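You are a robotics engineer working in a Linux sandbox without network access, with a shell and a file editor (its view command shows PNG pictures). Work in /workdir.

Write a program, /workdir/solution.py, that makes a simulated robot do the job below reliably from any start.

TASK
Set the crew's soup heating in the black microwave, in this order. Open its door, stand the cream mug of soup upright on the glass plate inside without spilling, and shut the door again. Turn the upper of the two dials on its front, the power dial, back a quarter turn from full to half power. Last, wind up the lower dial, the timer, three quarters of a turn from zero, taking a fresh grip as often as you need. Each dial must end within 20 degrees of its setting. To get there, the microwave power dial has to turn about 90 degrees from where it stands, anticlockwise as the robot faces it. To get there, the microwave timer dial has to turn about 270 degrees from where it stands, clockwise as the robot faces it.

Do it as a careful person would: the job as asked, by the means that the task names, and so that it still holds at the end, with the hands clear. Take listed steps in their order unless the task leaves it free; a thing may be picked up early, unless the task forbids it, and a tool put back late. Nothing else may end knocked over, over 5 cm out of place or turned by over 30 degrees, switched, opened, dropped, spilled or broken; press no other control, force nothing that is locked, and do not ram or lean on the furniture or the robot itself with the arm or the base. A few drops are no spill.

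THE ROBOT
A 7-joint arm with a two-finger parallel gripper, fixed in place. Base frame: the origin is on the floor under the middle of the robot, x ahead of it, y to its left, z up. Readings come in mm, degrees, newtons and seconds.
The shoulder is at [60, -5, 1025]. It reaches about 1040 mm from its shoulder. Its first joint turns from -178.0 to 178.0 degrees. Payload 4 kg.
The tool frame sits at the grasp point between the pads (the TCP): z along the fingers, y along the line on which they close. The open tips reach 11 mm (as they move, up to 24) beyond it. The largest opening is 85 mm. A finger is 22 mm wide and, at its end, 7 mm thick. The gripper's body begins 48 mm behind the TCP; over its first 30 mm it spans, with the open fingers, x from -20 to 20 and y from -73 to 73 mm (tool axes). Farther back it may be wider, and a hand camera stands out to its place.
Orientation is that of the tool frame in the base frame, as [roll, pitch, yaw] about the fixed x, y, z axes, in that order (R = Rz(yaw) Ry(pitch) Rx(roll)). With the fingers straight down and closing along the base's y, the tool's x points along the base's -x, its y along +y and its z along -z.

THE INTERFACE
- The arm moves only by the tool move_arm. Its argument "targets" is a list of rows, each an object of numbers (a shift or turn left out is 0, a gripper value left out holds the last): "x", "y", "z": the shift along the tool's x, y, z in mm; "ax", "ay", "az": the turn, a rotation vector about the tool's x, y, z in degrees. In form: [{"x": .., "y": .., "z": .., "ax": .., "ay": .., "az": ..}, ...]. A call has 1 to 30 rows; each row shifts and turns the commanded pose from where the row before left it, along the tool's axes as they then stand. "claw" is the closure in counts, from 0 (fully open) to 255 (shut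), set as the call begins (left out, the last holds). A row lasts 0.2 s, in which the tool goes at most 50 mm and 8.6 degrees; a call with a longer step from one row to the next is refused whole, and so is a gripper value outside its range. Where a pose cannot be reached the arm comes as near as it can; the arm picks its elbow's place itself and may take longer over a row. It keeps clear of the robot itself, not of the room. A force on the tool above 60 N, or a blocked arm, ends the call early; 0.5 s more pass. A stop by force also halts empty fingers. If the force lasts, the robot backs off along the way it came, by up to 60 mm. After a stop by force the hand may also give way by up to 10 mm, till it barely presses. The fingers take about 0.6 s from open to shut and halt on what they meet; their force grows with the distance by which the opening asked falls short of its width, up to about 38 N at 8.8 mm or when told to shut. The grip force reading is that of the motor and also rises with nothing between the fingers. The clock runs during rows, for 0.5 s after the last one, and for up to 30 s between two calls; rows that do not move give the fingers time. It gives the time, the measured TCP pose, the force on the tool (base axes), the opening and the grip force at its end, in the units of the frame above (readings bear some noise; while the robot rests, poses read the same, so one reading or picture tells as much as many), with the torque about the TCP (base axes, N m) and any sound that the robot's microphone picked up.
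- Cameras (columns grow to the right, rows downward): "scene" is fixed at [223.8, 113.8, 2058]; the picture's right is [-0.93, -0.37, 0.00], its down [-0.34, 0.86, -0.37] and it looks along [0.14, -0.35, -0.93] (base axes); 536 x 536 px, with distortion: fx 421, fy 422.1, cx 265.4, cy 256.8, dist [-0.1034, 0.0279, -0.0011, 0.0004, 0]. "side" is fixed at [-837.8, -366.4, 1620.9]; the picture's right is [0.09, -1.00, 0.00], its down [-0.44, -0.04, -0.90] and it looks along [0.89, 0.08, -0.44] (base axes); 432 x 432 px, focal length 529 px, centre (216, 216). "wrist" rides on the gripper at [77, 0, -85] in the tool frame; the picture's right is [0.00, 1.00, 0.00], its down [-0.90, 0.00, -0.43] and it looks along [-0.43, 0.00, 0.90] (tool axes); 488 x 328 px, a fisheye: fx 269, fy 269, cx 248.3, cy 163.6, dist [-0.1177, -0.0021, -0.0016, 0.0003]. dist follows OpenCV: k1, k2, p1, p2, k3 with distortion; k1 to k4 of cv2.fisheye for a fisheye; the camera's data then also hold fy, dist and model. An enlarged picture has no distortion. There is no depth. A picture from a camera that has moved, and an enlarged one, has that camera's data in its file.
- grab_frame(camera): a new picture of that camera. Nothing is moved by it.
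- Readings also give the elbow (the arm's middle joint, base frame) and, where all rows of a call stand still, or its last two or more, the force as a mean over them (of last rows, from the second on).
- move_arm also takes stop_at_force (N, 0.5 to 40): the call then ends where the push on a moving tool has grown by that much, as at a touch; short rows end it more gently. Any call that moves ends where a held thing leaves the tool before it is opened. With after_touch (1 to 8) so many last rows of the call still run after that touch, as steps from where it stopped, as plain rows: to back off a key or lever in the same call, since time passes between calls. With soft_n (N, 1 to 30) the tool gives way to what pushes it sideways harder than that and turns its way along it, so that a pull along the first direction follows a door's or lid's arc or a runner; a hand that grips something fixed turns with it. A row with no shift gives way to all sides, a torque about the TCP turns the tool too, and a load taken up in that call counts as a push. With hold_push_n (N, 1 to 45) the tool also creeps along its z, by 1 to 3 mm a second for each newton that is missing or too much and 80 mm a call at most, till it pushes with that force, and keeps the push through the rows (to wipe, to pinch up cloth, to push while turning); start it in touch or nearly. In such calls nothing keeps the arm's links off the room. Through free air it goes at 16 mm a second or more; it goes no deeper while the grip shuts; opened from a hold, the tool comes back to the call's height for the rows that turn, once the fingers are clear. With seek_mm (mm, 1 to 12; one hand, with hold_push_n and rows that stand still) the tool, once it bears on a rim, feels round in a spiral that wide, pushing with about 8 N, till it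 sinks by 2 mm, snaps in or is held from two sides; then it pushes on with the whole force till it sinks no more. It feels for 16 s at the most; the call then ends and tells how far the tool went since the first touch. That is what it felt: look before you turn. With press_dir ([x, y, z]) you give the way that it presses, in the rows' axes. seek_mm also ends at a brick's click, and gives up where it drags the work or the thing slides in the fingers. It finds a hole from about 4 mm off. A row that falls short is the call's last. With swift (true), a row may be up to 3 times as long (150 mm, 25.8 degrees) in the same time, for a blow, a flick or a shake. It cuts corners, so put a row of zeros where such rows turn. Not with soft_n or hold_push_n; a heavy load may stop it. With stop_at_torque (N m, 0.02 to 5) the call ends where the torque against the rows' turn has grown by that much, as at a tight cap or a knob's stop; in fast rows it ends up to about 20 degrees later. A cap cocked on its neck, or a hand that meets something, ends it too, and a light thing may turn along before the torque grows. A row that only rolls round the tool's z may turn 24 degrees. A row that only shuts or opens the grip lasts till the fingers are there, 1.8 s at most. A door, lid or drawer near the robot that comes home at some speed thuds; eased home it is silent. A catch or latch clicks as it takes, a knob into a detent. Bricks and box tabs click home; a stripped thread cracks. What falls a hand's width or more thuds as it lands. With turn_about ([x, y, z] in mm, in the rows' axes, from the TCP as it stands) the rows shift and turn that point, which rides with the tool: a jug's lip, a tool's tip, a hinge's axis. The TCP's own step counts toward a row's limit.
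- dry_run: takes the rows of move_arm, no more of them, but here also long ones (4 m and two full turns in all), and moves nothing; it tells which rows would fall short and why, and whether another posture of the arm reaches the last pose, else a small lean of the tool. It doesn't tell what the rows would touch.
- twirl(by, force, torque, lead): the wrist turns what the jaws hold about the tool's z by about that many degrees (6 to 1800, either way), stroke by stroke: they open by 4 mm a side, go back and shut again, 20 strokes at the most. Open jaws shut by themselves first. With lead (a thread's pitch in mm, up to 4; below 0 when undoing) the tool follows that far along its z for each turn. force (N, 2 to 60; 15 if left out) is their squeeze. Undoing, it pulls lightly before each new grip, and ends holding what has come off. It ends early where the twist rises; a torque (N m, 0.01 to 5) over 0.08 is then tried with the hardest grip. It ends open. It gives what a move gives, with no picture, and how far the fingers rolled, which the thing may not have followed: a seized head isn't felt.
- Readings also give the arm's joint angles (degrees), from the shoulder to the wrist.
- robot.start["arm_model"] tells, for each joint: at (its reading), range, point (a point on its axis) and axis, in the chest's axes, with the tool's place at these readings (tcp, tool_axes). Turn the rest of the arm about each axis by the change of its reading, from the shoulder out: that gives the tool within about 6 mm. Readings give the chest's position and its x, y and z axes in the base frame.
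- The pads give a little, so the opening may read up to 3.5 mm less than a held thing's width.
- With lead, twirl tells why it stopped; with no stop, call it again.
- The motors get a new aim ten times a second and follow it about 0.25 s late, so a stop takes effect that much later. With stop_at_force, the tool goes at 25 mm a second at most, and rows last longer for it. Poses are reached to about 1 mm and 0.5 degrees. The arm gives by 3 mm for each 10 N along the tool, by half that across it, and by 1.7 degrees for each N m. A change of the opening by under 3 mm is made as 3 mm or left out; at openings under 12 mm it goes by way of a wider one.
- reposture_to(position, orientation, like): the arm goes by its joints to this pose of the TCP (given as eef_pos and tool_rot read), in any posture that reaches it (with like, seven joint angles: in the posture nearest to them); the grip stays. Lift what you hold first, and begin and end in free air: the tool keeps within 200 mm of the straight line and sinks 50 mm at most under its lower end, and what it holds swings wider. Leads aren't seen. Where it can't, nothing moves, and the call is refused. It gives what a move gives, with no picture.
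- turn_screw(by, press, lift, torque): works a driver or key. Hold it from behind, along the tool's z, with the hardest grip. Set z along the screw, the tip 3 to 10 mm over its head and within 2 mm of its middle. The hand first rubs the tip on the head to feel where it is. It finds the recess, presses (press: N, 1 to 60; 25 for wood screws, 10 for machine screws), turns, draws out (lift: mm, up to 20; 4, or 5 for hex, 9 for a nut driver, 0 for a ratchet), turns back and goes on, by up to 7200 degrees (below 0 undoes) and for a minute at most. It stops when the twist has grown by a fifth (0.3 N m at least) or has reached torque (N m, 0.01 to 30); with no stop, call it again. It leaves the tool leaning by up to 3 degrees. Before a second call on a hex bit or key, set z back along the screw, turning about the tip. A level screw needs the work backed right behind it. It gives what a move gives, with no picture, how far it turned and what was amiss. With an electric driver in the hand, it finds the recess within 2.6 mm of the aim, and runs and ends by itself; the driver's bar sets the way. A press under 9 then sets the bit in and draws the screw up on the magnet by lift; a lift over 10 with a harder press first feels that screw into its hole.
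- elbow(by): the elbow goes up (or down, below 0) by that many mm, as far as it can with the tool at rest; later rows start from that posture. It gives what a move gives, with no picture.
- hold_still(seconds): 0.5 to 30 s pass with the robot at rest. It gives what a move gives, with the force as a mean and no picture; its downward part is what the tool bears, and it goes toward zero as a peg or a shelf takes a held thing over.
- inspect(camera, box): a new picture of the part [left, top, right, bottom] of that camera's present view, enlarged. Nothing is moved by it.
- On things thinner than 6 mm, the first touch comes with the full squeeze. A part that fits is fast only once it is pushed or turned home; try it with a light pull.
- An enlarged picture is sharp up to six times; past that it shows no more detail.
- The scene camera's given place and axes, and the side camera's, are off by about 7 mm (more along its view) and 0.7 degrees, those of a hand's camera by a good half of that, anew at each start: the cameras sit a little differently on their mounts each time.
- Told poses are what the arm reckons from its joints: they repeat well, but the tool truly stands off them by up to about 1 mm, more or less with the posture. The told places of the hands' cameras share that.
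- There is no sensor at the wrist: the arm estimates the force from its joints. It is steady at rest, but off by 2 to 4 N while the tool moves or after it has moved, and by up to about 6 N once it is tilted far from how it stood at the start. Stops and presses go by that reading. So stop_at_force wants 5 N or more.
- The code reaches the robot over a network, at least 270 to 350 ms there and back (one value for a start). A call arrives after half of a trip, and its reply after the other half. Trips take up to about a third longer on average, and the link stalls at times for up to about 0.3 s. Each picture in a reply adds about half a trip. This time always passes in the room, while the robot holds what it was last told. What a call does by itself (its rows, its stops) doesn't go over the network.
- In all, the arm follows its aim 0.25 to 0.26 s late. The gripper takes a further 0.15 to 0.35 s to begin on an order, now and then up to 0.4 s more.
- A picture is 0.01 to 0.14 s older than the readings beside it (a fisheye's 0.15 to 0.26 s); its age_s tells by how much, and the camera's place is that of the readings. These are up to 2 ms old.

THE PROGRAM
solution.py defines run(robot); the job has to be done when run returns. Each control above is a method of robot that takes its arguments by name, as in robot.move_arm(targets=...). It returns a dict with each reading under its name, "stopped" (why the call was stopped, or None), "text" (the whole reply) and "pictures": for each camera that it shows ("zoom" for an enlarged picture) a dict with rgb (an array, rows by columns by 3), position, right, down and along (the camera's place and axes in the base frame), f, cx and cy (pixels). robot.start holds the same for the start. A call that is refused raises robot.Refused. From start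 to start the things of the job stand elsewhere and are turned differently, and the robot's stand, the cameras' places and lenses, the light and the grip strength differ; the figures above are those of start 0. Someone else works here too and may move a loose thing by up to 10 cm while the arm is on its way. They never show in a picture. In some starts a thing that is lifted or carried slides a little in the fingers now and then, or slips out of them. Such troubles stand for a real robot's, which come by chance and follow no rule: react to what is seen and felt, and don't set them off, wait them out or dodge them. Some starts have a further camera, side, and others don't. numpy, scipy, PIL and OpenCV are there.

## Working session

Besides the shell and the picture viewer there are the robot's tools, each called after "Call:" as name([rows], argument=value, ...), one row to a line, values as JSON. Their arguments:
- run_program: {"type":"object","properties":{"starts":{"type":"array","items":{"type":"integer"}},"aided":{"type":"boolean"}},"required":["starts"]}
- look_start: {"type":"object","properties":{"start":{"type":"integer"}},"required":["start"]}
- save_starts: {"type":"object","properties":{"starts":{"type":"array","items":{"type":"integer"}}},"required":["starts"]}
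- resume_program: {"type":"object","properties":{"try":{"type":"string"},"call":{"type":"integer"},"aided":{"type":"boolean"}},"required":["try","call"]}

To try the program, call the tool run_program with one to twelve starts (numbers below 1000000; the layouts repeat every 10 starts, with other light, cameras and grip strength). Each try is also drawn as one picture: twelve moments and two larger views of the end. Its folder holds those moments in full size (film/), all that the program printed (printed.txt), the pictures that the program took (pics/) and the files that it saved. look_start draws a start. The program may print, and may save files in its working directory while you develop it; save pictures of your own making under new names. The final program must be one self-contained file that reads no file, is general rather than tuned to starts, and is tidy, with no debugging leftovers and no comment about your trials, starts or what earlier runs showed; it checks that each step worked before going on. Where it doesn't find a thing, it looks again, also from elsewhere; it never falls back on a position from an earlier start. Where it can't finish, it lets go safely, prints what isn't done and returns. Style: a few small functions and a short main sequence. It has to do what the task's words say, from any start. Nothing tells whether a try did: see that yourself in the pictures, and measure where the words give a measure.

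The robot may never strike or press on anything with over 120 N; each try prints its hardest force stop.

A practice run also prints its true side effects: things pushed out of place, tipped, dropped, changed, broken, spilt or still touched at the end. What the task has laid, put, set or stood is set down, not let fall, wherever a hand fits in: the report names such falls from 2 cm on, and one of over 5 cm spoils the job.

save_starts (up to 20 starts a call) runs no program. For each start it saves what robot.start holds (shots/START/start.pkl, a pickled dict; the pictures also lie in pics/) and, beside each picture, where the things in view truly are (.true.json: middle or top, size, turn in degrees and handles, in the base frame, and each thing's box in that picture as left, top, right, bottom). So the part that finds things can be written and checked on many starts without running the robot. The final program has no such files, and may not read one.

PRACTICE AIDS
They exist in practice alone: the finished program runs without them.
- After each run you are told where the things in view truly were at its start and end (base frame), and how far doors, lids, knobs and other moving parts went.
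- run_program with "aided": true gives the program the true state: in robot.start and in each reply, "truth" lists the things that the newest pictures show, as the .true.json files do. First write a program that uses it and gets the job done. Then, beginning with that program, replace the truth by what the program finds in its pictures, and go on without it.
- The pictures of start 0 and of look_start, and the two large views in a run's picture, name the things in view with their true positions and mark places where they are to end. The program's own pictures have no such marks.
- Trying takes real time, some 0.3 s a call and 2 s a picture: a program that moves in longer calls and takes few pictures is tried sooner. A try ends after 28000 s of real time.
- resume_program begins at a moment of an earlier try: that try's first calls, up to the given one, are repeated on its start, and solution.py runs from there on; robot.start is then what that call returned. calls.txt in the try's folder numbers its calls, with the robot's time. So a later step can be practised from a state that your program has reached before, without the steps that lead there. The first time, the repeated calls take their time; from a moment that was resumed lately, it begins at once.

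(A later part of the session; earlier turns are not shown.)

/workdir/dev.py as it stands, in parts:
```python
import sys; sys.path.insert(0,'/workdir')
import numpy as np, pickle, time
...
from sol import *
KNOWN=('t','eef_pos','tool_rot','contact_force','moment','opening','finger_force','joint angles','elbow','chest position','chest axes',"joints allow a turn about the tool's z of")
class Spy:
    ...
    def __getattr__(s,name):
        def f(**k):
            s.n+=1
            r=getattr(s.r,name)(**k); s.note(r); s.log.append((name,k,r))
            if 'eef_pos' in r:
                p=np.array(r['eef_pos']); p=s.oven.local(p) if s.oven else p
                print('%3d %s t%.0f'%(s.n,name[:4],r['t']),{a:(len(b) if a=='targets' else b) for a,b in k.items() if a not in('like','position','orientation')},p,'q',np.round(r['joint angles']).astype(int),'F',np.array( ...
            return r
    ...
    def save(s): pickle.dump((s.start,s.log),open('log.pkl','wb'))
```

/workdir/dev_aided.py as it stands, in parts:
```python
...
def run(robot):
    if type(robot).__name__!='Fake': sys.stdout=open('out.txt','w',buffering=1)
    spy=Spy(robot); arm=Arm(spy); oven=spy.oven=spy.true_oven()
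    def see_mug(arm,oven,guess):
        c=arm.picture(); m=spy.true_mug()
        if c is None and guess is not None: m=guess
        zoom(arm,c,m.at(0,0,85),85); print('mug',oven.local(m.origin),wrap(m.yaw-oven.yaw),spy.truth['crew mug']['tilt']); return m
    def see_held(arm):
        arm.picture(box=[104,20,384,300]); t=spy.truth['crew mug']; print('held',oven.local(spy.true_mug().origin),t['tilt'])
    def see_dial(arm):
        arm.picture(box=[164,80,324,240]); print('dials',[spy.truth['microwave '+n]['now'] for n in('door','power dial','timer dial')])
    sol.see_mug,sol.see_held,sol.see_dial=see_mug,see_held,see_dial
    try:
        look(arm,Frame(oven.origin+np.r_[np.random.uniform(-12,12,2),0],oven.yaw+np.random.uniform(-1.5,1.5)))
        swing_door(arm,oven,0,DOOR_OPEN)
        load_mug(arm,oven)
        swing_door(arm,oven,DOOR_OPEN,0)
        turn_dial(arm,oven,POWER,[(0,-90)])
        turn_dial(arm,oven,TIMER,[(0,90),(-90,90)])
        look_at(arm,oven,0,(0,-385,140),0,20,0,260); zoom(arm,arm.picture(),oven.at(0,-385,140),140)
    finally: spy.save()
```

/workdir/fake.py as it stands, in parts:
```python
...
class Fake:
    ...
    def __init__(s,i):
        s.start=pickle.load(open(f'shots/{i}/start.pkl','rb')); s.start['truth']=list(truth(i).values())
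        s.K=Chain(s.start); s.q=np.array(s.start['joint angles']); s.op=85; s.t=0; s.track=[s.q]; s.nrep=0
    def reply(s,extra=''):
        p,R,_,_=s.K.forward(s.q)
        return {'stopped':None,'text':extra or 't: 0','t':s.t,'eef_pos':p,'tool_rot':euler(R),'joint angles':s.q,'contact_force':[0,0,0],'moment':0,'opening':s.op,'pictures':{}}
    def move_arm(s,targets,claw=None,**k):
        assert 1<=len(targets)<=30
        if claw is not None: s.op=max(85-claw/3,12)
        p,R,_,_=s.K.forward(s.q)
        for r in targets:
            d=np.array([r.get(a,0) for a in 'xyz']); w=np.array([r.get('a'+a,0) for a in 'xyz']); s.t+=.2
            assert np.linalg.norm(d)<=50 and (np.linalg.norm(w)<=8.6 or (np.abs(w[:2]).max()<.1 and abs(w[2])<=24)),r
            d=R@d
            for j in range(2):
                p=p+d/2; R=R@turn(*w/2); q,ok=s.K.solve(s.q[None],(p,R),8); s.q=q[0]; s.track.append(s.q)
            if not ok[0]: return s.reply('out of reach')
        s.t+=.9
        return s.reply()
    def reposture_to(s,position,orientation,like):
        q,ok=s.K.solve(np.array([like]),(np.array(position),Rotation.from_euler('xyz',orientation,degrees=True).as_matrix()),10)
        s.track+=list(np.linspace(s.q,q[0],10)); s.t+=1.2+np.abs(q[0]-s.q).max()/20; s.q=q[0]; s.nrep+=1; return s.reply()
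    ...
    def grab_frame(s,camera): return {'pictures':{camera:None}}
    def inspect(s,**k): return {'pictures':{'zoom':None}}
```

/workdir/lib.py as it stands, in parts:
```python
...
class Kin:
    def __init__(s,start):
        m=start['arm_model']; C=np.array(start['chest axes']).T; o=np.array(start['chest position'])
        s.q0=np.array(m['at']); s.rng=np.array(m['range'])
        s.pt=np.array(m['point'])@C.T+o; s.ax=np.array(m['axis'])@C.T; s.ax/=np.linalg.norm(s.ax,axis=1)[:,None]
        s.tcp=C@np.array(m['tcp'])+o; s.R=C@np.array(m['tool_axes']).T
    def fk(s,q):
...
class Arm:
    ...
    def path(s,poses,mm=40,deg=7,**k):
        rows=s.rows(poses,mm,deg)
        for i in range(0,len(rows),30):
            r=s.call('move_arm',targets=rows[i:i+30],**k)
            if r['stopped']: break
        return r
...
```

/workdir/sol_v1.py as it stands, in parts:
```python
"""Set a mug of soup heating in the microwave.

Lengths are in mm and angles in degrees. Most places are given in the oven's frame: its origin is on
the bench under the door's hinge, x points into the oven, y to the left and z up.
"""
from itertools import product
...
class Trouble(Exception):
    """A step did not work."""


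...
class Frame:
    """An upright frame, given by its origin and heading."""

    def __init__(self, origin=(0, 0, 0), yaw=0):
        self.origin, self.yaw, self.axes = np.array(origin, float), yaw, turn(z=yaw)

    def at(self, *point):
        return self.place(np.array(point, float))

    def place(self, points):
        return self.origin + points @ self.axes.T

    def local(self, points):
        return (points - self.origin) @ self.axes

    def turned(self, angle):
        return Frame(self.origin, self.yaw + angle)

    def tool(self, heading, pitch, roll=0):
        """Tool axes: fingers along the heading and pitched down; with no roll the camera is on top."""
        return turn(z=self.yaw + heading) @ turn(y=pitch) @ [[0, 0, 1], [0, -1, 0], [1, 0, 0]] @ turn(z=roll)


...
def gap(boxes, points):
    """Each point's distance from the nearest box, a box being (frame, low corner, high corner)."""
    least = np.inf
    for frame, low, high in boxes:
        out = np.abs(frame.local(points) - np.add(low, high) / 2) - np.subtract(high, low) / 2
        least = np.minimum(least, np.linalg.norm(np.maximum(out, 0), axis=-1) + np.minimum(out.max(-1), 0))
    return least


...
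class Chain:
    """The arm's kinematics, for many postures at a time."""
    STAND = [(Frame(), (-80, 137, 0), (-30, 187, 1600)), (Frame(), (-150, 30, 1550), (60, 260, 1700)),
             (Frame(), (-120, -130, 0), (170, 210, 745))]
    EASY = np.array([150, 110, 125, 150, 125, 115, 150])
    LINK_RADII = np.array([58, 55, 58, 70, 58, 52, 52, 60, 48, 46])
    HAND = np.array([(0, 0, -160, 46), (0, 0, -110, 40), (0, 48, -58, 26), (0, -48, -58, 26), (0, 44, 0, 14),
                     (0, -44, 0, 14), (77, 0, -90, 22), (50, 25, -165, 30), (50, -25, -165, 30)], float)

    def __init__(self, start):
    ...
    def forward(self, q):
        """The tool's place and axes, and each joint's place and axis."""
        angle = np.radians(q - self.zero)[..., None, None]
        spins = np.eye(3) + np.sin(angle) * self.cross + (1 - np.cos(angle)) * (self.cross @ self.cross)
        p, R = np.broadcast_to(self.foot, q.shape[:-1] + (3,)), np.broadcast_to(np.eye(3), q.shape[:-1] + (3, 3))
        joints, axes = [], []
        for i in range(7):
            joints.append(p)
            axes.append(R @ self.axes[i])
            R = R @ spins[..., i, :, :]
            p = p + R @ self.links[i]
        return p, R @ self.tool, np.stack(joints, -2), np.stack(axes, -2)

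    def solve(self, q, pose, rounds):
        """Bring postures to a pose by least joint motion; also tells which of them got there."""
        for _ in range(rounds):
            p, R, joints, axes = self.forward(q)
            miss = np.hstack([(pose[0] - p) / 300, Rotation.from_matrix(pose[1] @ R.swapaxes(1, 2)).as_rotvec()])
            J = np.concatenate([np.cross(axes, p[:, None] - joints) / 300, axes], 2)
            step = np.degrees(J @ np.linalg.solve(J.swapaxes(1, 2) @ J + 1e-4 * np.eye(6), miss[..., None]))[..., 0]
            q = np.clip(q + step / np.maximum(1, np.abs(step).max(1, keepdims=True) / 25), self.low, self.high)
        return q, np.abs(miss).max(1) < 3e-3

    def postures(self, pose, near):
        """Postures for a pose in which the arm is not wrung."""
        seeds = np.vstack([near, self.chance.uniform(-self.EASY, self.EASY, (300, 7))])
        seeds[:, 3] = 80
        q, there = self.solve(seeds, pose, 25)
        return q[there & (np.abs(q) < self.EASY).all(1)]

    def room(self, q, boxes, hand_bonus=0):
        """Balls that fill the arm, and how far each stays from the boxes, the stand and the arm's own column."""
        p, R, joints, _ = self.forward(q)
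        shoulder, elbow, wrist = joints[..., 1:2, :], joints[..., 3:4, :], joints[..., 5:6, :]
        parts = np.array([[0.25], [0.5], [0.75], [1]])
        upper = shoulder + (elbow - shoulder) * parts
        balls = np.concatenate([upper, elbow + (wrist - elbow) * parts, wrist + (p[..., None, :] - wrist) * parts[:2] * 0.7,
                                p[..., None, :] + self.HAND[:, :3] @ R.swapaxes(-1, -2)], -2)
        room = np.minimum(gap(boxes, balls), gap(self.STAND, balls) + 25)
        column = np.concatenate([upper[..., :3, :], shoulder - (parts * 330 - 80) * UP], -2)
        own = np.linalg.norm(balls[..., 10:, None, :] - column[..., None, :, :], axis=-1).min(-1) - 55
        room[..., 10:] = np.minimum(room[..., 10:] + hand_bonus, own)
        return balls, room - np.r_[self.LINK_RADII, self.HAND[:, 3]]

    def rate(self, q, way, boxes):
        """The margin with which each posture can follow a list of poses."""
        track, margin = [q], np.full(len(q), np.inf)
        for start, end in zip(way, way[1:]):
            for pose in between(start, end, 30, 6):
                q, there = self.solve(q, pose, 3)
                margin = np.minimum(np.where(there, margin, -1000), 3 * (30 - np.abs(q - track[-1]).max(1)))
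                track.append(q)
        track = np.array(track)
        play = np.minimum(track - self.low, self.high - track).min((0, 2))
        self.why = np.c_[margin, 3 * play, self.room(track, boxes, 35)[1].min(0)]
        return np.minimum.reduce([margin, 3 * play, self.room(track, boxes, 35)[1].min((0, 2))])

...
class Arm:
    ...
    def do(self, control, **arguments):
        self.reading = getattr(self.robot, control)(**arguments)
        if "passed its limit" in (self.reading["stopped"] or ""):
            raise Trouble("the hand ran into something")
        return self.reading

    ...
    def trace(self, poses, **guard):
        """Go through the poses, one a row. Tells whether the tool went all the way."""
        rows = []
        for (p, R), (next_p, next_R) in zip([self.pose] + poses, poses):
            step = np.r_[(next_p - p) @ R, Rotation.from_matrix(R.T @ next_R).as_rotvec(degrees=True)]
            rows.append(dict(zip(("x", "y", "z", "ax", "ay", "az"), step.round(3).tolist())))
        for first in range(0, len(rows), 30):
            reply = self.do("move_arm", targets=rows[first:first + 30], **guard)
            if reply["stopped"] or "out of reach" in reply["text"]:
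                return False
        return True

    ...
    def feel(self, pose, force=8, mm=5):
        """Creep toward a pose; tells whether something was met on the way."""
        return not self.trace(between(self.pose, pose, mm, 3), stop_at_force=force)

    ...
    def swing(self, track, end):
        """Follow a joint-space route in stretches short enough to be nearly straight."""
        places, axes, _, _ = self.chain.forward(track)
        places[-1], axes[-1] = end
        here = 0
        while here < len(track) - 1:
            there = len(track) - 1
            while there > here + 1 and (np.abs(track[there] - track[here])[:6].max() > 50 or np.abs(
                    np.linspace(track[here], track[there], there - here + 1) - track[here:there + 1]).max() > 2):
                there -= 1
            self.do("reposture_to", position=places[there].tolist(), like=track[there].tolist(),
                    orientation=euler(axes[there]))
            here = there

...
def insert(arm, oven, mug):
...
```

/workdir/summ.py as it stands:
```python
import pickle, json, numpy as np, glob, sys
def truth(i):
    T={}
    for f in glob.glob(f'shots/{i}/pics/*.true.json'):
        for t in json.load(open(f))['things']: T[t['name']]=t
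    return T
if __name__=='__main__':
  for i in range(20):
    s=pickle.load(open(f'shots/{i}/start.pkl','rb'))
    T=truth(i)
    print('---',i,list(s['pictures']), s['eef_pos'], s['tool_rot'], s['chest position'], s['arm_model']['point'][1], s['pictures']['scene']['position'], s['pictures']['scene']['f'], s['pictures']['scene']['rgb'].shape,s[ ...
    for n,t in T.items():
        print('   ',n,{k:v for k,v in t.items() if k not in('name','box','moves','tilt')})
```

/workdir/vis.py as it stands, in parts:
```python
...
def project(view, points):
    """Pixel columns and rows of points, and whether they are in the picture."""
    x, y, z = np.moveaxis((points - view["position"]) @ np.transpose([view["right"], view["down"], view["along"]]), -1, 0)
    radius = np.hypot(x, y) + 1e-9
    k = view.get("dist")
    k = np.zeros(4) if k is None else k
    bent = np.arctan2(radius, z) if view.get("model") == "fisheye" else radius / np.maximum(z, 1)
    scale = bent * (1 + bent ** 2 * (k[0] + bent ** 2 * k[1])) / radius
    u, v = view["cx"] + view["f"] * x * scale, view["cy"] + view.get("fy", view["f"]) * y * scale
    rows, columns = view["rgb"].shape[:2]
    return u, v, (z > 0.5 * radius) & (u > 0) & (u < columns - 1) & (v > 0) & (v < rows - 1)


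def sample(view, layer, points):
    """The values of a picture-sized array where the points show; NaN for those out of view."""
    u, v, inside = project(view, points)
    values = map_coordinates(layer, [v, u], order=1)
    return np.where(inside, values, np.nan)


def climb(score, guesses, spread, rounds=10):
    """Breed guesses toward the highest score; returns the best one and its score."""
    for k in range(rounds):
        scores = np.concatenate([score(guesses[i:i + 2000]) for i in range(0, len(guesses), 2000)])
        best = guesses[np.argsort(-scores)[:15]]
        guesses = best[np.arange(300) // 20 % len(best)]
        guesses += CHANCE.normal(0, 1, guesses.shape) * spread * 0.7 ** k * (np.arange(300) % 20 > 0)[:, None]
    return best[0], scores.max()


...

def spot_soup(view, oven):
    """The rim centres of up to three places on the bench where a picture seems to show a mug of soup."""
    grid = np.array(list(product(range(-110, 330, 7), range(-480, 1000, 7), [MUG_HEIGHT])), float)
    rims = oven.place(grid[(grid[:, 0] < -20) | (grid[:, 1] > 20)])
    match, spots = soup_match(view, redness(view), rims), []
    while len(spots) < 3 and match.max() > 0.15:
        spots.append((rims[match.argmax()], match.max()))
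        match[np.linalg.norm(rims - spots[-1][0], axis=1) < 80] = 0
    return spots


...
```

```bash
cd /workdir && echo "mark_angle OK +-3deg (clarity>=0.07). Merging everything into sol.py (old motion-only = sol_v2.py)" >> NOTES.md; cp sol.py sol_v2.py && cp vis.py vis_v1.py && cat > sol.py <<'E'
"""Set a mug of soup heating in the microwave.

Lengths are in mm and angles in degrees. A pose is (place, axes) in the base frame. Most places are given in the
oven's frame: its origin is on the bench under the door's hinge, x points into the oven, y to the left and z up.
"""
from itertools import product

import cv2
import numpy as np
from scipy.ndimage import map_coordinates
from scipy.optimize import least_squares
from scipy.spatial.transform import Rotation, Slerp

BENCH = 860
WIDTH, DEPTH, TOP = 455, 360, 270
BAR = (-38, -317, 190)
POWER, TIMER = (-401, 194), (-401, 97)
RIDGE_FACE = -32
PLATE = (180, -180, 52)
WORDS = [((0, -401, 242.6), 23), ((0, -401, 41.8), 13), ((1, -169, 36.3), 47)]  # middle and width of each
MUG_RADIUS, MUG_HEIGHT, SOUP_RADIUS, SOUP_DEPTH = 39, 95, 33, 52
APRON = (-55, -230, 0)  # where the mug waits in front of the oven for a grip from the side
DOOR_OPEN = 78
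UP = np.array([0.0, 0.0, 1.0])
CHANCE = np.random.default_rng(0)


class Trouble(Exception):
    """A step did not work."""


# ---------------------------------------------------------------- geometry

def turn(x=0, y=0, z=0):
    return Rotation.from_rotvec([x, y, z], degrees=True).as_matrix()


def euler(axes):
    yaw = direction(axes[:, 0])
    rest = turn(z=-yaw) @ axes
    return [direction([rest[1, 1], -rest[1, 2]]), direction([rest[0, 0], -rest[2, 0]]), yaw]


def direction(vector):
    return float(np.degrees(np.arctan2(vector[1], vector[0])))


def wrap(angle):
    return (angle + 180) % 360 - 180


def grid(*ranges):
    return np.array(list(product(*ranges)), float)


def circles(radii, count):
    angles = np.linspace(0, 2 * np.pi, count, endpoint=False)
    return np.concatenate([radius * np.c_[np.cos(angles), np.sin(angles), 0 * angles] for radius in radii])


class Frame:
    """An upright frame, given by its origin and heading."""

    def __init__(self, origin=(0, 0, 0), yaw=0):
        self.origin, self.yaw, self.axes = np.array(origin, float), yaw, turn(z=yaw)

    def at(self, points):
        return self.origin + np.asarray(points) @ self.axes.T

    def local(self, points):
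        return (points - self.origin) @ self.axes

    def turned(self, angle):
        return Frame(self.origin, self.yaw + angle)

    def tool(self, heading, pitch, roll=0):
        """Tool axes: fingers along the heading and pitched down; with no roll the camera is on top."""
        return turn(z=self.yaw + heading) @ turn(y=pitch) @ [[0, 0, 1], [0, -1, 0], [1, 0, 0]] @ turn(z=roll)


def shifted(pose, back=0, up=0):
    return pose[0] - back * pose[1][:, 2] + up * UP, pose[1]


def between(poses, mm, degrees, ease=False):
    """Poses along straight lines through the given ones, in steps of at most that size."""
    places, spins = np.array([p for p, _ in poses]), Rotation.from_matrix([R for _, R in poses])
    steps = np.maximum(np.linalg.norm(np.diff(places, axis=0), axis=1) / mm,
                       np.degrees((spins[:-1].inv() * spins[1:]).magnitude()) / degrees)
    marks = np.r_[0, np.cumsum(steps + 1e-6)]
    pace = np.r_[0.3, 0.7, np.ones(max(int(marks[-1]) - 1, 0)), 0.7, 0.3] if ease else np.ones(int(marks[-1]) + 1)
    times = np.minimum(np.cumsum(pace) / pace.sum(), 1) * marks[-1]
    return list(zip(np.transpose([np.interp(times, marks, column) for column in places.T]),
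                    Slerp(marks, spins)(times).as_matrix()))


def gap(boxes, points):
    """Each point's distance from the nearest box, a box being (frame, low corner, high corner)."""
    least = np.inf
    for frame, low, high in boxes:
        out = np.abs(frame.local(points) - np.add(low, high) / 2) - np.subtract(high, low) / 2
        least = np.minimum(least, np.linalg.norm(np.maximum(out, 0), axis=-1) + np.minimum(out.max(-1), 0))
    return least


def furniture(oven, door):
    """The bench, the oven's walls, the room's wall, the side bench, and the door unless it is in the hand (None)."""
    boxes = [(oven, (-118, -500, -900), (500, 1500, 0)),
             (oven, (0, -WIDTH, 0), (DEPTH, -335, TOP)),
             (oven, (30, -335, 0), (DEPTH, 0, 50)),
             (oven, (30, -335, 242), (DEPTH, 0, TOP + 15)),
             (oven, (30, -28, 0), (DEPTH, 0, TOP)),
             (oven, (330, -2000, 0), (900, 2000, 1500)),
             (oven, (-2000, -1500, -900), (500, -570, 60))]
    return boxes if door is None else boxes + [(oven.turned(-door), (-45, -345, 0), (30, 0, TOP))]


def clutter(oven):
    """The space that loose things on the benches may take up."""
    return [(oven, (-118, 40, 0), (130, 1500, 110)), (oven, (130, 40, 0), (500, 1500, 250)),
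            (oven, (-2000, -1500, 0), (500, -720, 500))]


# ---------------------------------------------------------------- the arm

class Chain:
    """The arm's kinematics, for many postures at a time."""
    STAND = [(Frame(), (-80, 137, 0), (-30, 187, 1600)), (Frame(), (-150, 30, 1550), (60, 260, 1700)),
             (Frame(), (-120, -130, 0), (170, 210, 745))]
    EASY = np.array([150, 110, 125, 150, 125, 115, 150])
    LINK_RADII = np.array([58, 55, 58, 70, 58, 52, 52, 60, 48, 46])
    HAND = np.array([(0, 0, -160, 46), (0, 0, -110, 40), (0, 48, -58, 26), (0, -48, -58, 26), (0, 44, 0, 14),
                     (0, -44, 0, 14), (77, 0, -90, 22), (50, 25, -165, 30), (50, -25, -165, 30)], float)

    def __init__(self, start):
        model, chest = start["arm_model"], np.array(start["chest axes"])
        points = np.array(model["point"] + [model["tcp"]]) @ chest + start["chest position"]
        self.foot, self.shoulder, self.links = points[0], points[1], np.diff(points, axis=0)
        self.axes = np.array(model["axis"]) @ chest
        self.axes /= np.linalg.norm(self.axes, axis=1, keepdims=True)
        self.cross = np.cross(np.eye(3), self.axes[:, None])
        self.tool = (np.array(model["tool_axes"]) @ chest).T
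        self.zero, (self.low, self.high) = np.array(model["at"]), np.array(model["range"]).T

    def forward(self, q):
        """The tool's place and axes, and each joint's place and axis."""
        angle = np.radians(q - self.zero)[..., None, None]
        spins = np.eye(3) + np.sin(angle) * self.cross + (1 - np.cos(angle)) * (self.cross @ self.cross)
        p, R = np.broadcast_to(self.foot, q.shape[:-1] + (3,)), np.broadcast_to(np.eye(3), q.shape[:-1] + (3, 3))
        joints, axes = [], []
        for i in range(7):
            joints.append(p)
            axes.append(R @ self.axes[i])
            R = R @ spins[..., i, :, :]
            p = p + R @ self.links[i]
        return p, R @ self.tool, np.stack(joints, -2), np.stack(axes, -2)

    def solve(self, q, pose, rounds):
        """Bring postures to a pose by least joint motion; also tells which of them got there."""
        for _ in range(rounds):
            p, R, joints, axes = self.forward(q)
            miss = np.hstack([(pose[0] - p) / 300, Rotation.from_matrix(pose[1] @ R.swapaxes(1, 2)).as_rotvec()])
            J = np.concatenate([np.cross(axes, p[:, None] - joints) / 300, axes], 2)
            step = np.degrees(J @ np.linalg.solve(J.swapaxes(1, 2) @ J + 1e-4 * np.eye(6), miss[..., None]))[..., 0]
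            q = np.clip(q + step / np.maximum(1, np.abs(step).max(1, keepdims=True) / 25), self.low, self.high)
        return q, np.abs(miss).max(1) < 3e-3

    def postures(self, pose, near):
        """Postures for a pose in which the arm is not wrung."""
        seeds = np.vstack([near, CHANCE.uniform(-self.EASY, self.EASY, (300, 7))])
        seeds[:, 3] = 80
        q, there = self.solve(seeds, pose, 25)
        return q[there & (np.abs(q) < self.EASY).all(1)]

    def room(self, q, boxes, hand_bonus=0):
        """Balls that fill the arm, and how far each stays from the boxes, the stand and the arm's own column."""
        p, R, joints, _ = self.forward(q)
        shoulder, elbow, wrist, tcp = joints[..., 1:2, :], joints[..., 3:4, :], joints[..., 5:6, :], p[..., None, :]
        parts = np.array([[0.25], [0.5], [0.75], [1]])
        upper = shoulder + (elbow - shoulder) * parts
        balls = np.concatenate([upper, elbow + (wrist - elbow) * parts, wrist + (tcp - wrist) * parts[:2] * 0.7,
                                tcp + self.HAND[:, :3] @ R.swapaxes(-1, -2)], -2)
        room = np.minimum(gap(boxes, balls), gap(self.STAND, balls) + 25)
        column = np.concatenate([upper[..., :3, :], shoulder - (parts * 330 - 80) * UP], -2)
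        own = np.linalg.norm(balls[..., 10:, None, :] - column[..., None, :, :], axis=-1).min(-1) - 55
        room[..., 10:] = np.minimum(room[..., 10:] + hand_bonus, own)
        return balls, room - np.r_[self.LINK_RADII, self.HAND[:, 3]]

    def rate(self, q, way, boxes):
        """The margin with which each posture can follow a list of poses."""
        track, margin = [q], np.full(len(q), np.inf)
        for pose in between(way + way[-1:], 25, 6):
            q, there = self.solve(q, pose, 3)
            margin = np.minimum(np.where(there, margin, -1000), 3 * (30 - np.abs(q - track[-1]).max(1)))
            track.append(q)
        track = np.array(track)
        play = np.minimum(track - self.low, self.high - track).min((0, 2))
        return np.minimum.reduce([margin, 3 * play, self.room(track, boxes, 27)[1].min((0, 2))])

    def choose(self, ways, near, boxes):
        """The number of the first roomy way, else of the roomiest, and the best postures to begin it in."""
        best = (0, None, None)
        for number, way in enumerate(ways):
            q = self.postures(way[0], near)
            margin = self.rate(q, way, boxes) if len(q) else np.zeros(1)
            if margin.max() > best[0]:
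                best = (margin.max(), number, q[margin >= min(50, 0.8 * margin.max())])
            if best[0] >= 35:
                break
        if best[1] is None:
            raise Trouble("the place is out of the arm's reach")
        return best[1:]

    def route(self, start, goals, boxes):
        """Three joint-space legs to one of the goals, bred to be short and roomy, and the room they still lack."""
        knots = np.linspace(start, goals[np.argsort(np.linalg.norm(goals - start, axis=1))[:60]], 4)
        blend = np.maximum(1 - np.abs(np.arange(37)[:, None] / 12 - np.arange(4)), 0)
        for generation in range(25):
            track = np.tensordot(blend, knots, 1)
            balls, room = self.room(track, boxes)
            run = np.cumsum(np.linalg.norm(np.diff(balls, axis=0, prepend=balls[:1]), axis=-1), 0)
            wanted = np.minimum(50, np.minimum(room[0] + run / 5, room[-1] + (run[-1] - run) / 5))
            lack = np.maximum((wanted - room).max(2) - 8, 0)
            length = np.linalg.norm(np.diff(track, axis=0), axis=2).sum(0) + run[-1, :, 14] / 3
            order = np.argsort(length + 10 * lack.max(0) + 3 * lack.sum(0))
            if generation == 24 or generation % 6 == 0 and not lack[:, order[0]].any():
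                return track[:, order[0]], lack[:, order[0]].max()
            knots = knots[:, order[np.arange(200) % min(len(order), 20)]]
            noise = CHANCE.normal(0, 1, (2, 200, 7)) + CHANCE.normal(0, 1, (200, 7))
            noise *= (np.arange(200) // 20 * 3.5)[:, None]
            knots[1:3] = np.clip(knots[1:3] + noise, self.low + 12, self.high - 12)


class Arm:
    """The robot, moved by absolute poses, with its cameras."""

    def __init__(self, robot):
        self.robot, self.reading, self.chain = robot, robot.start, Chain(robot.start)
        self.mount = np.zeros(6)  # shift and turn by which the wrist camera sits off its told place
        self.clicks, self.trail = 0, []

    @property
    def pose(self):
        return (np.array(self.reading["eef_pos"], float),
                Rotation.from_euler("xyz", self.reading["tool_rot"], degrees=True).as_matrix())

    @property
    def posture(self):
        return np.array(self.reading["joint angles"], float)

    def holds(self, width):
        return abs(self.reading["opening"] - width) < 5

    def do(self, control, **arguments):
        self.reading = getattr(self.robot, control)(**arguments)
        self.clicks += "click" in self.reading["text"]
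        if "passed its limit" in (self.reading["stopped"] or ""):
            raise Trouble("the hand ran into something")
        return self.reading

    def grip(self, opening):
        self.do("move_arm", targets=[{}], claw=(85 - opening) * 3)

    def trace(self, poses, **guard):
        """Go through the poses, one a row. Tells whether the tool went all the way."""
        rows = []
        for (p, R), (next_p, next_R) in zip([self.pose] + poses, poses):
            step = np.r_[(next_p - p) @ R, Rotation.from_matrix(R.T @ next_R).as_rotvec(degrees=True)]
            rows.append(dict(zip(("x", "y", "z", "ax", "ay", "az"), step.round(3).tolist())))
        for first in range(0, len(rows), 30):
            reply = self.do("move_arm", targets=rows[first:first + 30], **guard)
            if reply["stopped"] or "out of reach" in reply["text"]:
                return False
        return True

    def move(self, *poses, mm=45):
        self.trail = [self.pose] + between([self.pose, *poses], mm, 8, ease=True)
        if not self.trace(self.trail[1:]):
            raise Trouble("the arm was stopped on its way")

    def retrace(self):
        """Go back to where the last move began."""
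        passed = np.argmin([np.linalg.norm(p - self.pose[0]) for p, _ in self.trail])
        self.move(*self.trail[passed::-1])

    def feel(self, pose, force=8, mm=5):
        """Creep toward a pose; tells whether something was met on the way."""
        return not self.trace(between([self.pose, pose], mm, 3), stop_at_force=force)

    def prepare(self, ways, boxes, loose):
        """Go round everything to the beginning of one of the ways, ready to follow it. Returns its number."""
        for _ in range(4):
            number, goals = self.chain.choose(ways, self.posture, boxes)
            track, lack = self.chain.route(self.posture, goals, boxes + loose)
            try:
                if lack < 20:
                    self.swing(track, ways[number][0])
                    if self.chain.rate(self.posture[None], ways[number], boxes)[0] > 0:
                        return number
            except self.robot.Refused:
                continue
        raise Trouble("the arm finds no clear way")

    def swing(self, track, end):
        """Follow a joint-space route in stretches short enough to be nearly straight."""
        def straight(part):
            return (np.abs(part[-1] - part[0])[:6].max() <= 50
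                    and np.abs(np.linspace(part[0], part[-1], len(part)) - part).max() <= 2)

        places, axes, _, _ = self.chain.forward(track)
        places[-1], axes[-1] = end
        k = 0
        while k < len(track) - 1:
            k = max([k + 1] + [j for j in range(k + 2, len(track)) if straight(track[k:j + 1])])
            self.do("reposture_to", position=places[k].tolist(), orientation=euler(axes[k]), like=track[k].tolist())

    def picture(self, camera="wrist"):
        view = self.robot.grab_frame(camera=camera)["pictures"][camera]
        return remounted(view, self.pose[1], self.mount) if camera == "wrist" else view

    def zoom(self, point, mm):
        """An enlarged wrist picture of what lies within that many mm of a point."""
        wide = self.picture()
        rows, columns = wide["rgb"].shape[:2]
        half = int(np.clip(wide["f"] * mm / np.linalg.norm(point - wide["position"]), 45, rows / 2 - 1))
        u, v = np.clip(project(wide, point)[:2], half, [columns - half, rows - half]).astype(int).tolist()
        view = self.robot.inspect(camera="wrist", box=[u - half, v - half, u + half, v + half])["pictures"]["zoom"]
        return remounted(view, self.pose[1], self.mount)


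def look_at(arm, oven, door, target, heading, pitch, roll, distance):
    """Bring the wrist camera to about that view of the target, which then shows just clear of the fingers."""
    poses = []
    for down, left in product((0, -10, 10, -20), (0, -15, 15, -30, 30)):
        sight = oven.tool(heading + left, pitch + down, roll)
        axes = sight @ turn(y=20)
        poses.append([(target - distance * sight[:, 2] - axes @ [77, 0, -85], axes)])
    arm.prepare(poses, furniture(oven, door) + clutter(oven), [])


# ---------------------------------------------------------------- pictures

def remounted(view, tool, mount):
    """A wrist view whose camera is shifted and turned, in the tool's axes, by the error of its mount."""
    spin = tool @ turn(*mount[3:]) @ tool.T
    return dict(view, position=view["position"] + tool @ mount[:3],
                **{axis: spin @ view[axis] for axis in ("right", "down", "along")})


def project(view, points):
    """Pixel columns and rows of points, and whether they are in the picture."""
    x, y, z = ((points - view["position"]) @ view[axis] for axis in ("right", "down", "along"))
    radius = np.hypot(x, y) + 1e-9
    k = np.zeros(2) if view.get("dist") is None else view["dist"]
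    bent = np.arctan2(radius, z) if view.get("model") == "fisheye" else radius / np.maximum(z, 1)
    scale = bent * (1 + bent ** 2 * (k[0] + bent ** 2 * k[1])) / radius
    u, v = view["cx"] + view["f"] * x * scale, view["cy"] + view.get("fy", view["f"]) * y * scale
    rows, columns = view["rgb"].shape[:2]
    return u, v, (z > 0.5 * radius) & (u > 0) & (u < columns - 1) & (v > 0) & (v < rows - 1)


def sample(view, layer, points):
    """The values of a picture-sized array where the points show; NaN for those out of view."""
    u, v, inside = project(view, points)
    return np.where(inside, map_coordinates(layer, [v, u], order=1), np.nan)


def smooth(view, pixels):
    """The blurred red, green and blue of a picture."""
    return cv2.GaussianBlur(view["rgb"].astype(np.float32), (0, 0), pixels).transpose(2, 0, 1)


def climb(score, guesses, spread, rounds=10):
    """Breed guesses toward the highest score; returns the best one and its score."""
    for k in range(rounds):
        scores = np.concatenate([score(guesses[i:i + 2000]) for i in range(0, len(guesses), 2000)])
        best = guesses[np.argsort(-scores)[:15]]
        noise = CHANCE.normal(0, 0.7 ** k, (300, len(spread))) * spread
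        guesses = np.vstack([best, best[np.arange(300) % len(best)] + noise])
    return best[0], scores.max()


# ---------------------------------------------------------------- finding the oven

def fit_top(view, shoulder):
    """The oven, facing the robot, whose top best fits a grey patch among warmer things; and how well, up to 1."""
    red, _, blue = smooth(view, 1)
    warmth = (red - blue) / (red + blue + 60)
    sides = np.repeat([(1, 0, 0), (-1, 0, 0), (0, 1, 0), (0, -1, 0)], 12, 0)
    edge = np.where(sides == 0, np.tile(np.linspace(-0.9, 0.9, 12), 4)[:, None], sides) * [DEPTH / 2, WIDTH / 2, 0]

    def score(poses, band):
        spins = Rotation.from_euler("z", -poses[:, 3:], degrees=True).as_matrix()
        core, inner, outer = (sample(view, warmth, poses[:, None, :3] + (points + [DEPTH / 2, -WIDTH / 2, TOP]) @ spins)
                              for points in (0.6 * edge, edge - band * sides, edge + band * sides))
        colour = np.clip(np.abs([core, inner]) - 0.1, 0, 0.1).sum(0)
        return np.nansum(np.clip(outer - inner, -0.1, 0.1) - colour, 1) / 4.8

    poses = grid(range(-1000, 1000, 35), range(-1000, 1000, 35), [BENCH], range(-180, 180, 7))
    x, y, _ = Rotation.from_euler("z", -poses[:, 3:], degrees=True).apply(shoulder - poses[:, :3]).T
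    pose, _ = climb(lambda p: score(p, 25), poses[(x < -370) & (np.hypot(x, y + WIDTH / 2) < 850)], [20, 20, 0, 4], 5)
    pose, fit = climb(lambda p: score(p, 8), pose[None], [12, 12, 0, 2.5])
    return Frame(pose[:3], pose[3]), fit


def spot_oven(arm):
    """The oven's rough place. If no camera shows it, the arm moves aside and they look again."""
    place, axes = arm.pose
    for shift in (None, (0, -160, 100), (0, 160, 100)):
        if shift:
            arm.move((place + shift, axes))
        for camera in sorted(arm.robot.start["pictures"]):
            oven, fit = fit_top(arm.picture(camera), arm.chain.shoulder)
            if fit > 0.55:
                return oven
    raise Trouble("the microwave is not to be seen")


def find_words(view, oven):
    """The white words that show on the oven's front, as (place on the oven, place where the picture has it)."""
    y, z = np.meshgrid(np.arange(-520.0, -60), np.arange(-40.0, 330))
    flat = sample(view, view["rgb"].mean(2), oven.at(np.stack([0 * y, y, z], -1)))
    flat = np.nan_to_num(flat, nan=255).astype(np.float32)
    ground = cv2.morphologyEx(cv2.GaussianBlur(flat, (0, 0), 0.7), cv2.MORPH_OPEN, np.ones((11, 11)))
    ink = np.maximum(flat - ground - 8, 0)
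    found, shift, reach, least = [], np.zeros(3), 60, 15
    for word, width in WORDS:
        inside, near, around = (cv2.boxFilter(layer, -1, (width + rim, 7 + rim), normalize=False)
                                for layer, rim in ((ink, 0), (ink, 4), (ink + np.maximum(ground - 90, 0), 14)))
        fit = (inside - 2 * (around - near)) / (7 * width)
        fit *= np.hypot(y - word[1] - shift[1], z - word[2] - shift[2]) < reach
        k = np.unravel_index(fit.argmax(), fit.shape)
        if fit[k] > least:
            weights = ink * (np.abs(y - y[k]) < width / 2 + 4) * (np.abs(z - z[k]) < 7)
            seen = np.array([0, np.average(y, weights=weights), np.average(z, weights=weights)])
            found.append((word, oven.at(seen)))
            shift, reach, least = seen - word, 25, max(least, 0.45 * fit[k])
        elif not found:
            break
    return found


def fit_words(sightings, rough):
    """The oven and the error of the wrist camera's mount that explain the sightings, and how many they explain."""
    def frame(x):
        return Frame(rough.origin + x[:3], rough.yaw + x[3])

    def misses(x):
        rays = []
        for word, seen, eye, tool in sightings:
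            ray = tool @ turn(*x[7:]) @ tool.T @ (seen - eye) / np.linalg.norm(seen - eye)
            rays.append(np.cross(frame(x).at(word) - eye - tool @ x[4:7], ray))
        return np.reshape(rays, (-1, 3))

    spread = np.array([25, 25, 5, 2, 3, 3, 4, 0.35, 0.35, 0.35])
    x = least_squares(lambda x: np.r_[misses(x).ravel() / 0.6, x / spread], np.zeros(10), loss="soft_l1").x
    return frame(x), x[4:], np.sum(np.linalg.norm(misses(x), axis=1) < 2.5)


def find_oven(arm):
    """Find the oven, then fix its place from its lettering, seen from several sides."""
    oven = rough = spot_oven(arm)
    sightings = []
    arm.grip(85)
    for view in ((5, 28, 0, 380), (-25, 25, -90, 320), (-5, 15, 0, 290), (25, 28, 90, 320),
                 (20, 20, 0, 320), (0, 25, -90, 350), (-20, 28, 0, 350), (0, 25, 90, 350)):
        look_at(arm, oven, 0, oven.at((0, -320, 115)), *view)
        picture = arm.zoom(oven.at((0, -285, 135)), 190)
        sightings += [(*pair, picture["position"], arm.pose[1]) for pair in find_words(picture, oven)]
        oven, mount, agreeing = fit_words(sightings, rough)
        if agreeing >= 10:
            arm.mount = mount
            return oven
    raise Trouble("the microwave's front cannot be made out")


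# ---------------------------------------------------------------- the door

def press_shut(arm, oven):
    """With its bar in the hand, press the door home till the latch takes."""
    for force in (20, 35):
        arm.feel((arm.pose[0] + force / 2.5 * oven.axes[:, 0], arm.pose[1]), force, 1)
        if arm.clicks:
            return
    if oven.local(arm.pose[0])[0] < BAR[0] - 2:
        raise Trouble("the door does not latch")


def swing_door(arm, oven, start, end):
    """Take the door's bar from above and move the door between these angles. Returns the angle that it reached."""
    parts = np.linspace(0, 1, 29)
    doors = [oven.turned(-angle) for angle in start + (end - start) * parts ** 2 * (3 - 2 * parts)]
    arcs = [[(door.at(BAR), door.tool(*style)) for door in doors]
            for style in ((-20, 65), (-30, 57), (-10, 65), (0, 65), (-30, 65), (-35, 50), (-10, 72))]
    arm.grip(40)
    arc = arcs[arm.prepare([[shifted(arc[0], 65)] + arc[::2] + [shifted(arc[-1], 65)] for arc in arcs],
                           furniture(oven, None), furniture(oven, start) + clutter(oven))]
    try:
        if not arm.feel(arc[0], 12):
            arm.grip(0)
        if not arm.holds(13):
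            return start
        slack, arm.clicks = arm.pose[0] - arc[0][0], 0
        if arm.trace([(p + slack, R) for p, R in arc[1:]]) and end == 0:
            press_shut(arm, oven)
        return wrap(direction(BAR) - direction(oven.local(arm.pose[0] - slack)))
    finally:
        arm.grip(40)
        arm.move(shifted(arm.pose, 65))


def set_door(arm, oven, angle, goal):
    for _ in range(3):
        angle = swing_door(arm, oven, angle, goal)
        if abs(angle - goal) < 2:
            return
    raise Trouble("the door does not follow the hand")


# ---------------------------------------------------------------- finding the mug

def redness(view):
    red, green, _ = smooth(view, 0.8)
    return (red - green) / (red + green + 20)


def soup_match(view, red, rims):
    """How well, up to 1, the red in a picture agrees with the soup that mugs with these rim centres would show."""
    spots = circles((8, 17, 24, 30, 42, 50), 14)
    rays = rims[:, None] + spots - view["position"]
    below = np.linalg.norm((spots - rays * SOUP_DEPTH / rays[..., 2:])[..., :2], axis=-1)
    expected = np.clip((SOUP_RADIUS + 2 - below) / 4, 0, 1) * (np.linalg.norm(spots, axis=1) < MUG_RADIUS)
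    seen = np.nan_to_num(np.clip((sample(view, red, rims[:, None] + spots) - 0.27) / 0.1, 0, 1))
    return np.minimum(seen, expected).sum(1) / (np.maximum(seen, expected).sum(1) + 3)


def spot_soup(view, oven):
    """The rim centres of up to three places on the bench where a picture seems to show a mug of soup."""
    places = grid(range(-110, 330, 7), range(-480, 1000, 7), [MUG_HEIGHT])
    rims = oven.at(places[(places[:, 0] < 0) | (places[:, 1] > 20)])
    match, spots = soup_match(view, redness(view), rims), []
    while len(spots) < 3 and match.max() > 0.15:
        spots.append(rims[match.argmax()])
        match[np.linalg.norm(rims - spots[-1], axis=1) < 80] = 0
    return spots


def fit_rim(view, guesses):
    """The centre of the mug's rim, a thin pale ring round the soup, near one of the guesses; and how well it shows."""
    red, pixel = redness(view), view["f"] / np.linalg.norm(guesses.mean(0) - view["position"])
    pale = cv2.GaussianBlur(np.log(view["rgb"][..., 1] + np.float32(15)) - 3 * red, (0, 0), 0.7 * pixel)
    line = cv2.morphologyEx(pale, cv2.MORPH_TOPHAT, np.ones((int(4 * pixel) * 2 + 1,) * 2))
    line, ring = line / (line + 0.15), circles([MUG_RADIUS - 2], 48) - UP

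    def score(rims):
        return np.nansum(sample(view, line, rims[:, None] + ring), 1) / 48 + soup_match(view, red, rims) / 2

    return climb(score, guesses, 2 * (np.ptp(guesses, axis=0) > 1))


def fit_handle(view, rim):
    """The heading of the handle, a spoke about as pale as the rim and unlike both its sides; and how well it shows."""
    red, green, blue = np.log(smooth(view, 2) + 15)
    spoke = np.array([[(r, y, z) for r, z in ((48, -12), (53, -13), (58, -14), (63, -16), (68, -20))]
                      for y in (-11, -3, 3, 11)])
    headings = np.arange(-180, 180, 2)
    spokes, cream = (np.stack([sample(view, tone, rim + points) for tone in (red - green, 0.7 * (blue - green), 0.3 * green)], -1)
                     for points in (np.stack([spoke @ turn(z=-a) for a in headings], 1), circles([MUG_RADIUS - 2], 48)))
    middle = spokes[1:3].mean(0)
    relief = np.sqrt(np.clip(((middle - spokes[0]) * (middle - spokes[3])).sum(-1), 0, 0.01))
    unlike = np.linalg.norm(middle - np.nanmedian(cream, 0), axis=-1)
    score = np.nansum(relief * np.clip(2 - unlike / 0.15, 0, 1), 1)
    score = sum(np.roll(score, k) for k in range(-2, 3)) / 2.5
    return headings[score.argmax()], score.max()


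def see_mug(arm, oven):
    """The mug as the wrist camera shows it, headed by its handle, or None; and how sure that heading is, up to 1."""
    for spot in spot_soup(arm.picture(), oven):
        view = arm.zoom(spot, 90)
        rim, fit = fit_rim(view, spot + grid(range(-15, 16, 3), range(-15, 16, 3), [0]))
        if fit > 0.7:
            heading, sure = fit_handle(view, rim)
            sight = view["position"] - rim
            return Frame(rim - MUG_HEIGHT * UP, heading), sure * (sight[2] > 0.82 * np.linalg.norm(sight))
    return None, 0


def find_mug(arm, oven):
    """Look for the mug from here, then from above where the scene camera shows soup, then along the bench."""
    bench = [oven.at((x, y, MUG_HEIGHT)) for x, y in ((60, 420), APRON[:2], (60, 200), (0, 640), (200, 420))]
    spots = spot_soup(arm.picture("scene"), oven) + bench
    for looks in range(8):
        mug, sure = see_mug(arm, oven)
        if sure > 0.68 - 0.04 * looks:
            return mug
        if mug:
            spots.insert(0, mug.at(MUG_HEIGHT * UP))
        if spots:
            spot = spots.pop(0)
            heading = direction(spot - arm.chain.shoulder) - oven.yaw + (0, 20, -20)[looks % 3]
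            look_at(arm, oven, DOOR_OPEN, spot, heading, 75, 0, 300)
    raise Trouble("the mug of soup is not to be seen")


# ---------------------------------------------------------------- moving the mug

def top_grip(mug, axes):
    """A grip from above, as deep as the palm allows."""
    down, level = -axes[2, 2], axes[2, 0]
    return mug.at((0, 0, MUG_HEIGHT - np.clip(44 * down - 20 * level, 23, 30))), axes


def top_styles(shoulder, oven, mug, variety):
    """Grips from above that spare the handle, the best first, as (heading, pitch, heading at the apron)."""
    outward, styles = direction(mug.origin - shoulder) - oven.yaw, []
    for pitch, aside, final in product((78, 70, 62, 54, 45), range(-60, 61, 10), range(-90, 76, 15)):
        heading = outward + aside
        handle = wrap(mug.yaw - oven.yaw - heading)
        wrist = shifted(top_grip(mug, oven.tool(heading, pitch)), 350)[0]
        if not 46 < abs(handle) < 138 and np.linalg.norm(wrist - shoulder) < 715:
            askew = abs(wrap(final + handle - 15))
            cost = abs(aside) - 2 * pitch + abs(final + 20) / 2 + 2 * max(askew - 15, 0) + 80 * (askew > 40)
            styles.append((cost + CHANCE.normal(0, variety), (heading, pitch, final)))
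    return [style for _, style in sorted(styles)[:80:2]]


def top_way(oven, mug, style):
    """Hover, before the mug, grip, lift, over the door if it is in between, above the apron, stand, away."""
    heading, pitch, final = style
    grip = top_grip(mug, oven.tool(heading, pitch))
    stand = top_grip(Frame(oven.at(APRON)), oven.tool(final, pitch))
    over = [top_grip(Frame(oven.at((-80, y, TOP + 45))), oven.tool(heading + part * (final - heading), pitch))
            for y, part in ((130, 0.35), (-160, 0.75))]
    over = [shifted(grip, 110, 60), *over, shifted(stand, 0, TOP - 20)] if oven.local(mug.origin)[1] > 0 else []
    return [shifted(grip, 115), shifted(grip, 75), grip, shifted(grip, 0, 40), *over, shifted(stand, 0, 42), stand,
            shifted(stand, 115)]


def side_styles(oven, mug):
    """Headings for a grip from the side; there are none unless the mug is on the apron with its handle ahead."""
    ready = np.linalg.norm(oven.local(mug.origin) - APRON) < 25
    return [heading for heading in (15, 10, 20, 5, 25, 0, 30) if ready and abs(wrap(mug.yaw - oven.yaw - heading)) < 46]


def side_way(oven, mug, heading):
    """Hover, before the mug, grip, lift, above the plate, stand, away."""
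    axes = oven.tool(heading, 5)
    grip, stand = (mug.at((0, 0, 46)), axes), (oven.at(np.add(PLATE, (-15, 0, 46))), axes)
    return [shifted(grip, 65, 110), shifted(grip, 70), grip, shifted(grip, 0, PLATE[2] + 26), shifted(stand, 0, 26),
            stand, shifted(stand, 230)]


def approach(arm, oven, mug, plan, styles):
    """Hover over the mug for the first style that suits the arm, and look whether it is still there. Returns the way."""
    body = (mug, (-MUG_RADIUS, -MUG_RADIUS, 0), (2 * MUG_RADIUS, MUG_RADIUS, MUG_HEIGHT))
    number = arm.prepare([plan(oven, mug, style) for style in styles], furniture(oven, DOOR_OPEN), clutter(oven) + [body])
    seen, sure = see_mug(arm, oven)
    if not seen or np.linalg.norm(seen.origin - mug.origin) > 15 or sure > 0.68 and abs(wrap(seen.yaw - mug.yaw)) > 15:
        raise Trouble("the mug is not where it was")
    return plan(oven, Frame(seen.origin, mug.yaw), styles[number])


def take(arm, oven, grip, lift):
    """Grip the mug and lift it, and make sure that it has come along."""
    if arm.feel(grip):
        raise Trouble("the hand met something on its way to the mug")
    arm.grip(0)
    if not arm.holds(2 * MUG_RADIUS):
        raise Trouble("the mug is not in the fingers")
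    depth = oven.origin[2] + MUG_HEIGHT - arm.pose[0][2]
    arm.move(lift, mm=20)
    due = arm.pose[0] + depth * UP
    rim, _ = fit_rim(arm.zoom(due, 60), due + grid((-6, -3, 0, 3, 6), (-6, -3, 0, 3, 6), range(-60, 12, 2)))
    if not arm.holds(2 * MUG_RADIUS) or due[2] - rim[2] > 8:
        raise Trouble("the mug slid in the fingers")


def put_down(arm, oven, stand):
    """Lower the mug, if it is in the hand, till it is borne; then let go and draw the hand back."""
    if arm.holds(2 * MUG_RADIUS) and not arm.feel(shifted(stand, 0, -5), 6, 2) and not arm.feel(shifted(stand, 0, -15), 6, 2):
        print("The mug was lowered without a touch being felt.")
    arm.grip(85)
    arm.move(shifted(arm.pose, 65), mm=15)
    level = arm.pose[1][2, 2] > -0.5
    arm.move(shifted(arm.pose, max(oven.local(arm.pose[0])[0] + 60, 5) if level else 50))


def carry(arm, oven, way):
    """Bring the mug along a way. In trouble it is put back where it stood."""
    _, before, grip, lift, *path, stand, _ = way
    arm.move(before)
    try:
        take(arm, oven, grip, lift)
        try:
            arm.move(*path, mm=45 if len(path) > 1 else 30)
        except Trouble:
            if arm.holds(2 * MUG_RADIUS):
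                arm.retrace()
            raise
    except Trouble:
        stand = grip
        raise
    finally:
        put_down(arm, oven, stand)


def mug_on_plate(arm, oven):
    """Whether the wrist camera, in front of the oven, shows the rim of an upright mug over the plate."""
    middle = oven.at(PLATE) + MUG_HEIGHT * UP
    rim, fit = fit_rim(arm.zoom(middle, 110), middle + grid(range(-80, 80, 4), range(-80, 80, 4), [0]))
    return fit > 0.35 and np.linalg.norm(rim - middle) < 90


def load_mug(arm, oven):
    """Bring the mug to the apron by a grip from above, handle ahead, and then into the oven by one from the side."""
    arm.grip(85)
    setbacks = 0
    for _ in range(10):
        mug = find_mug(arm, oven)
        headings = side_styles(oven, mug)
        plan, styles = (side_way, headings) if headings else (top_way, top_styles(arm.chain.shoulder, oven, mug, 10 * setbacks))
        try:
            carry(arm, oven, approach(arm, oven, mug, plan, styles))
        except Trouble as trouble:
            print(f"Trying again: {trouble}.")
            setbacks += 1
        if headings and mug_on_plate(arm, oven):
            return
    raise Trouble("the mug does not get onto the plate")


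# ---------------------------------------------------------------- the dials

def fit_mark(view, oven, dial):
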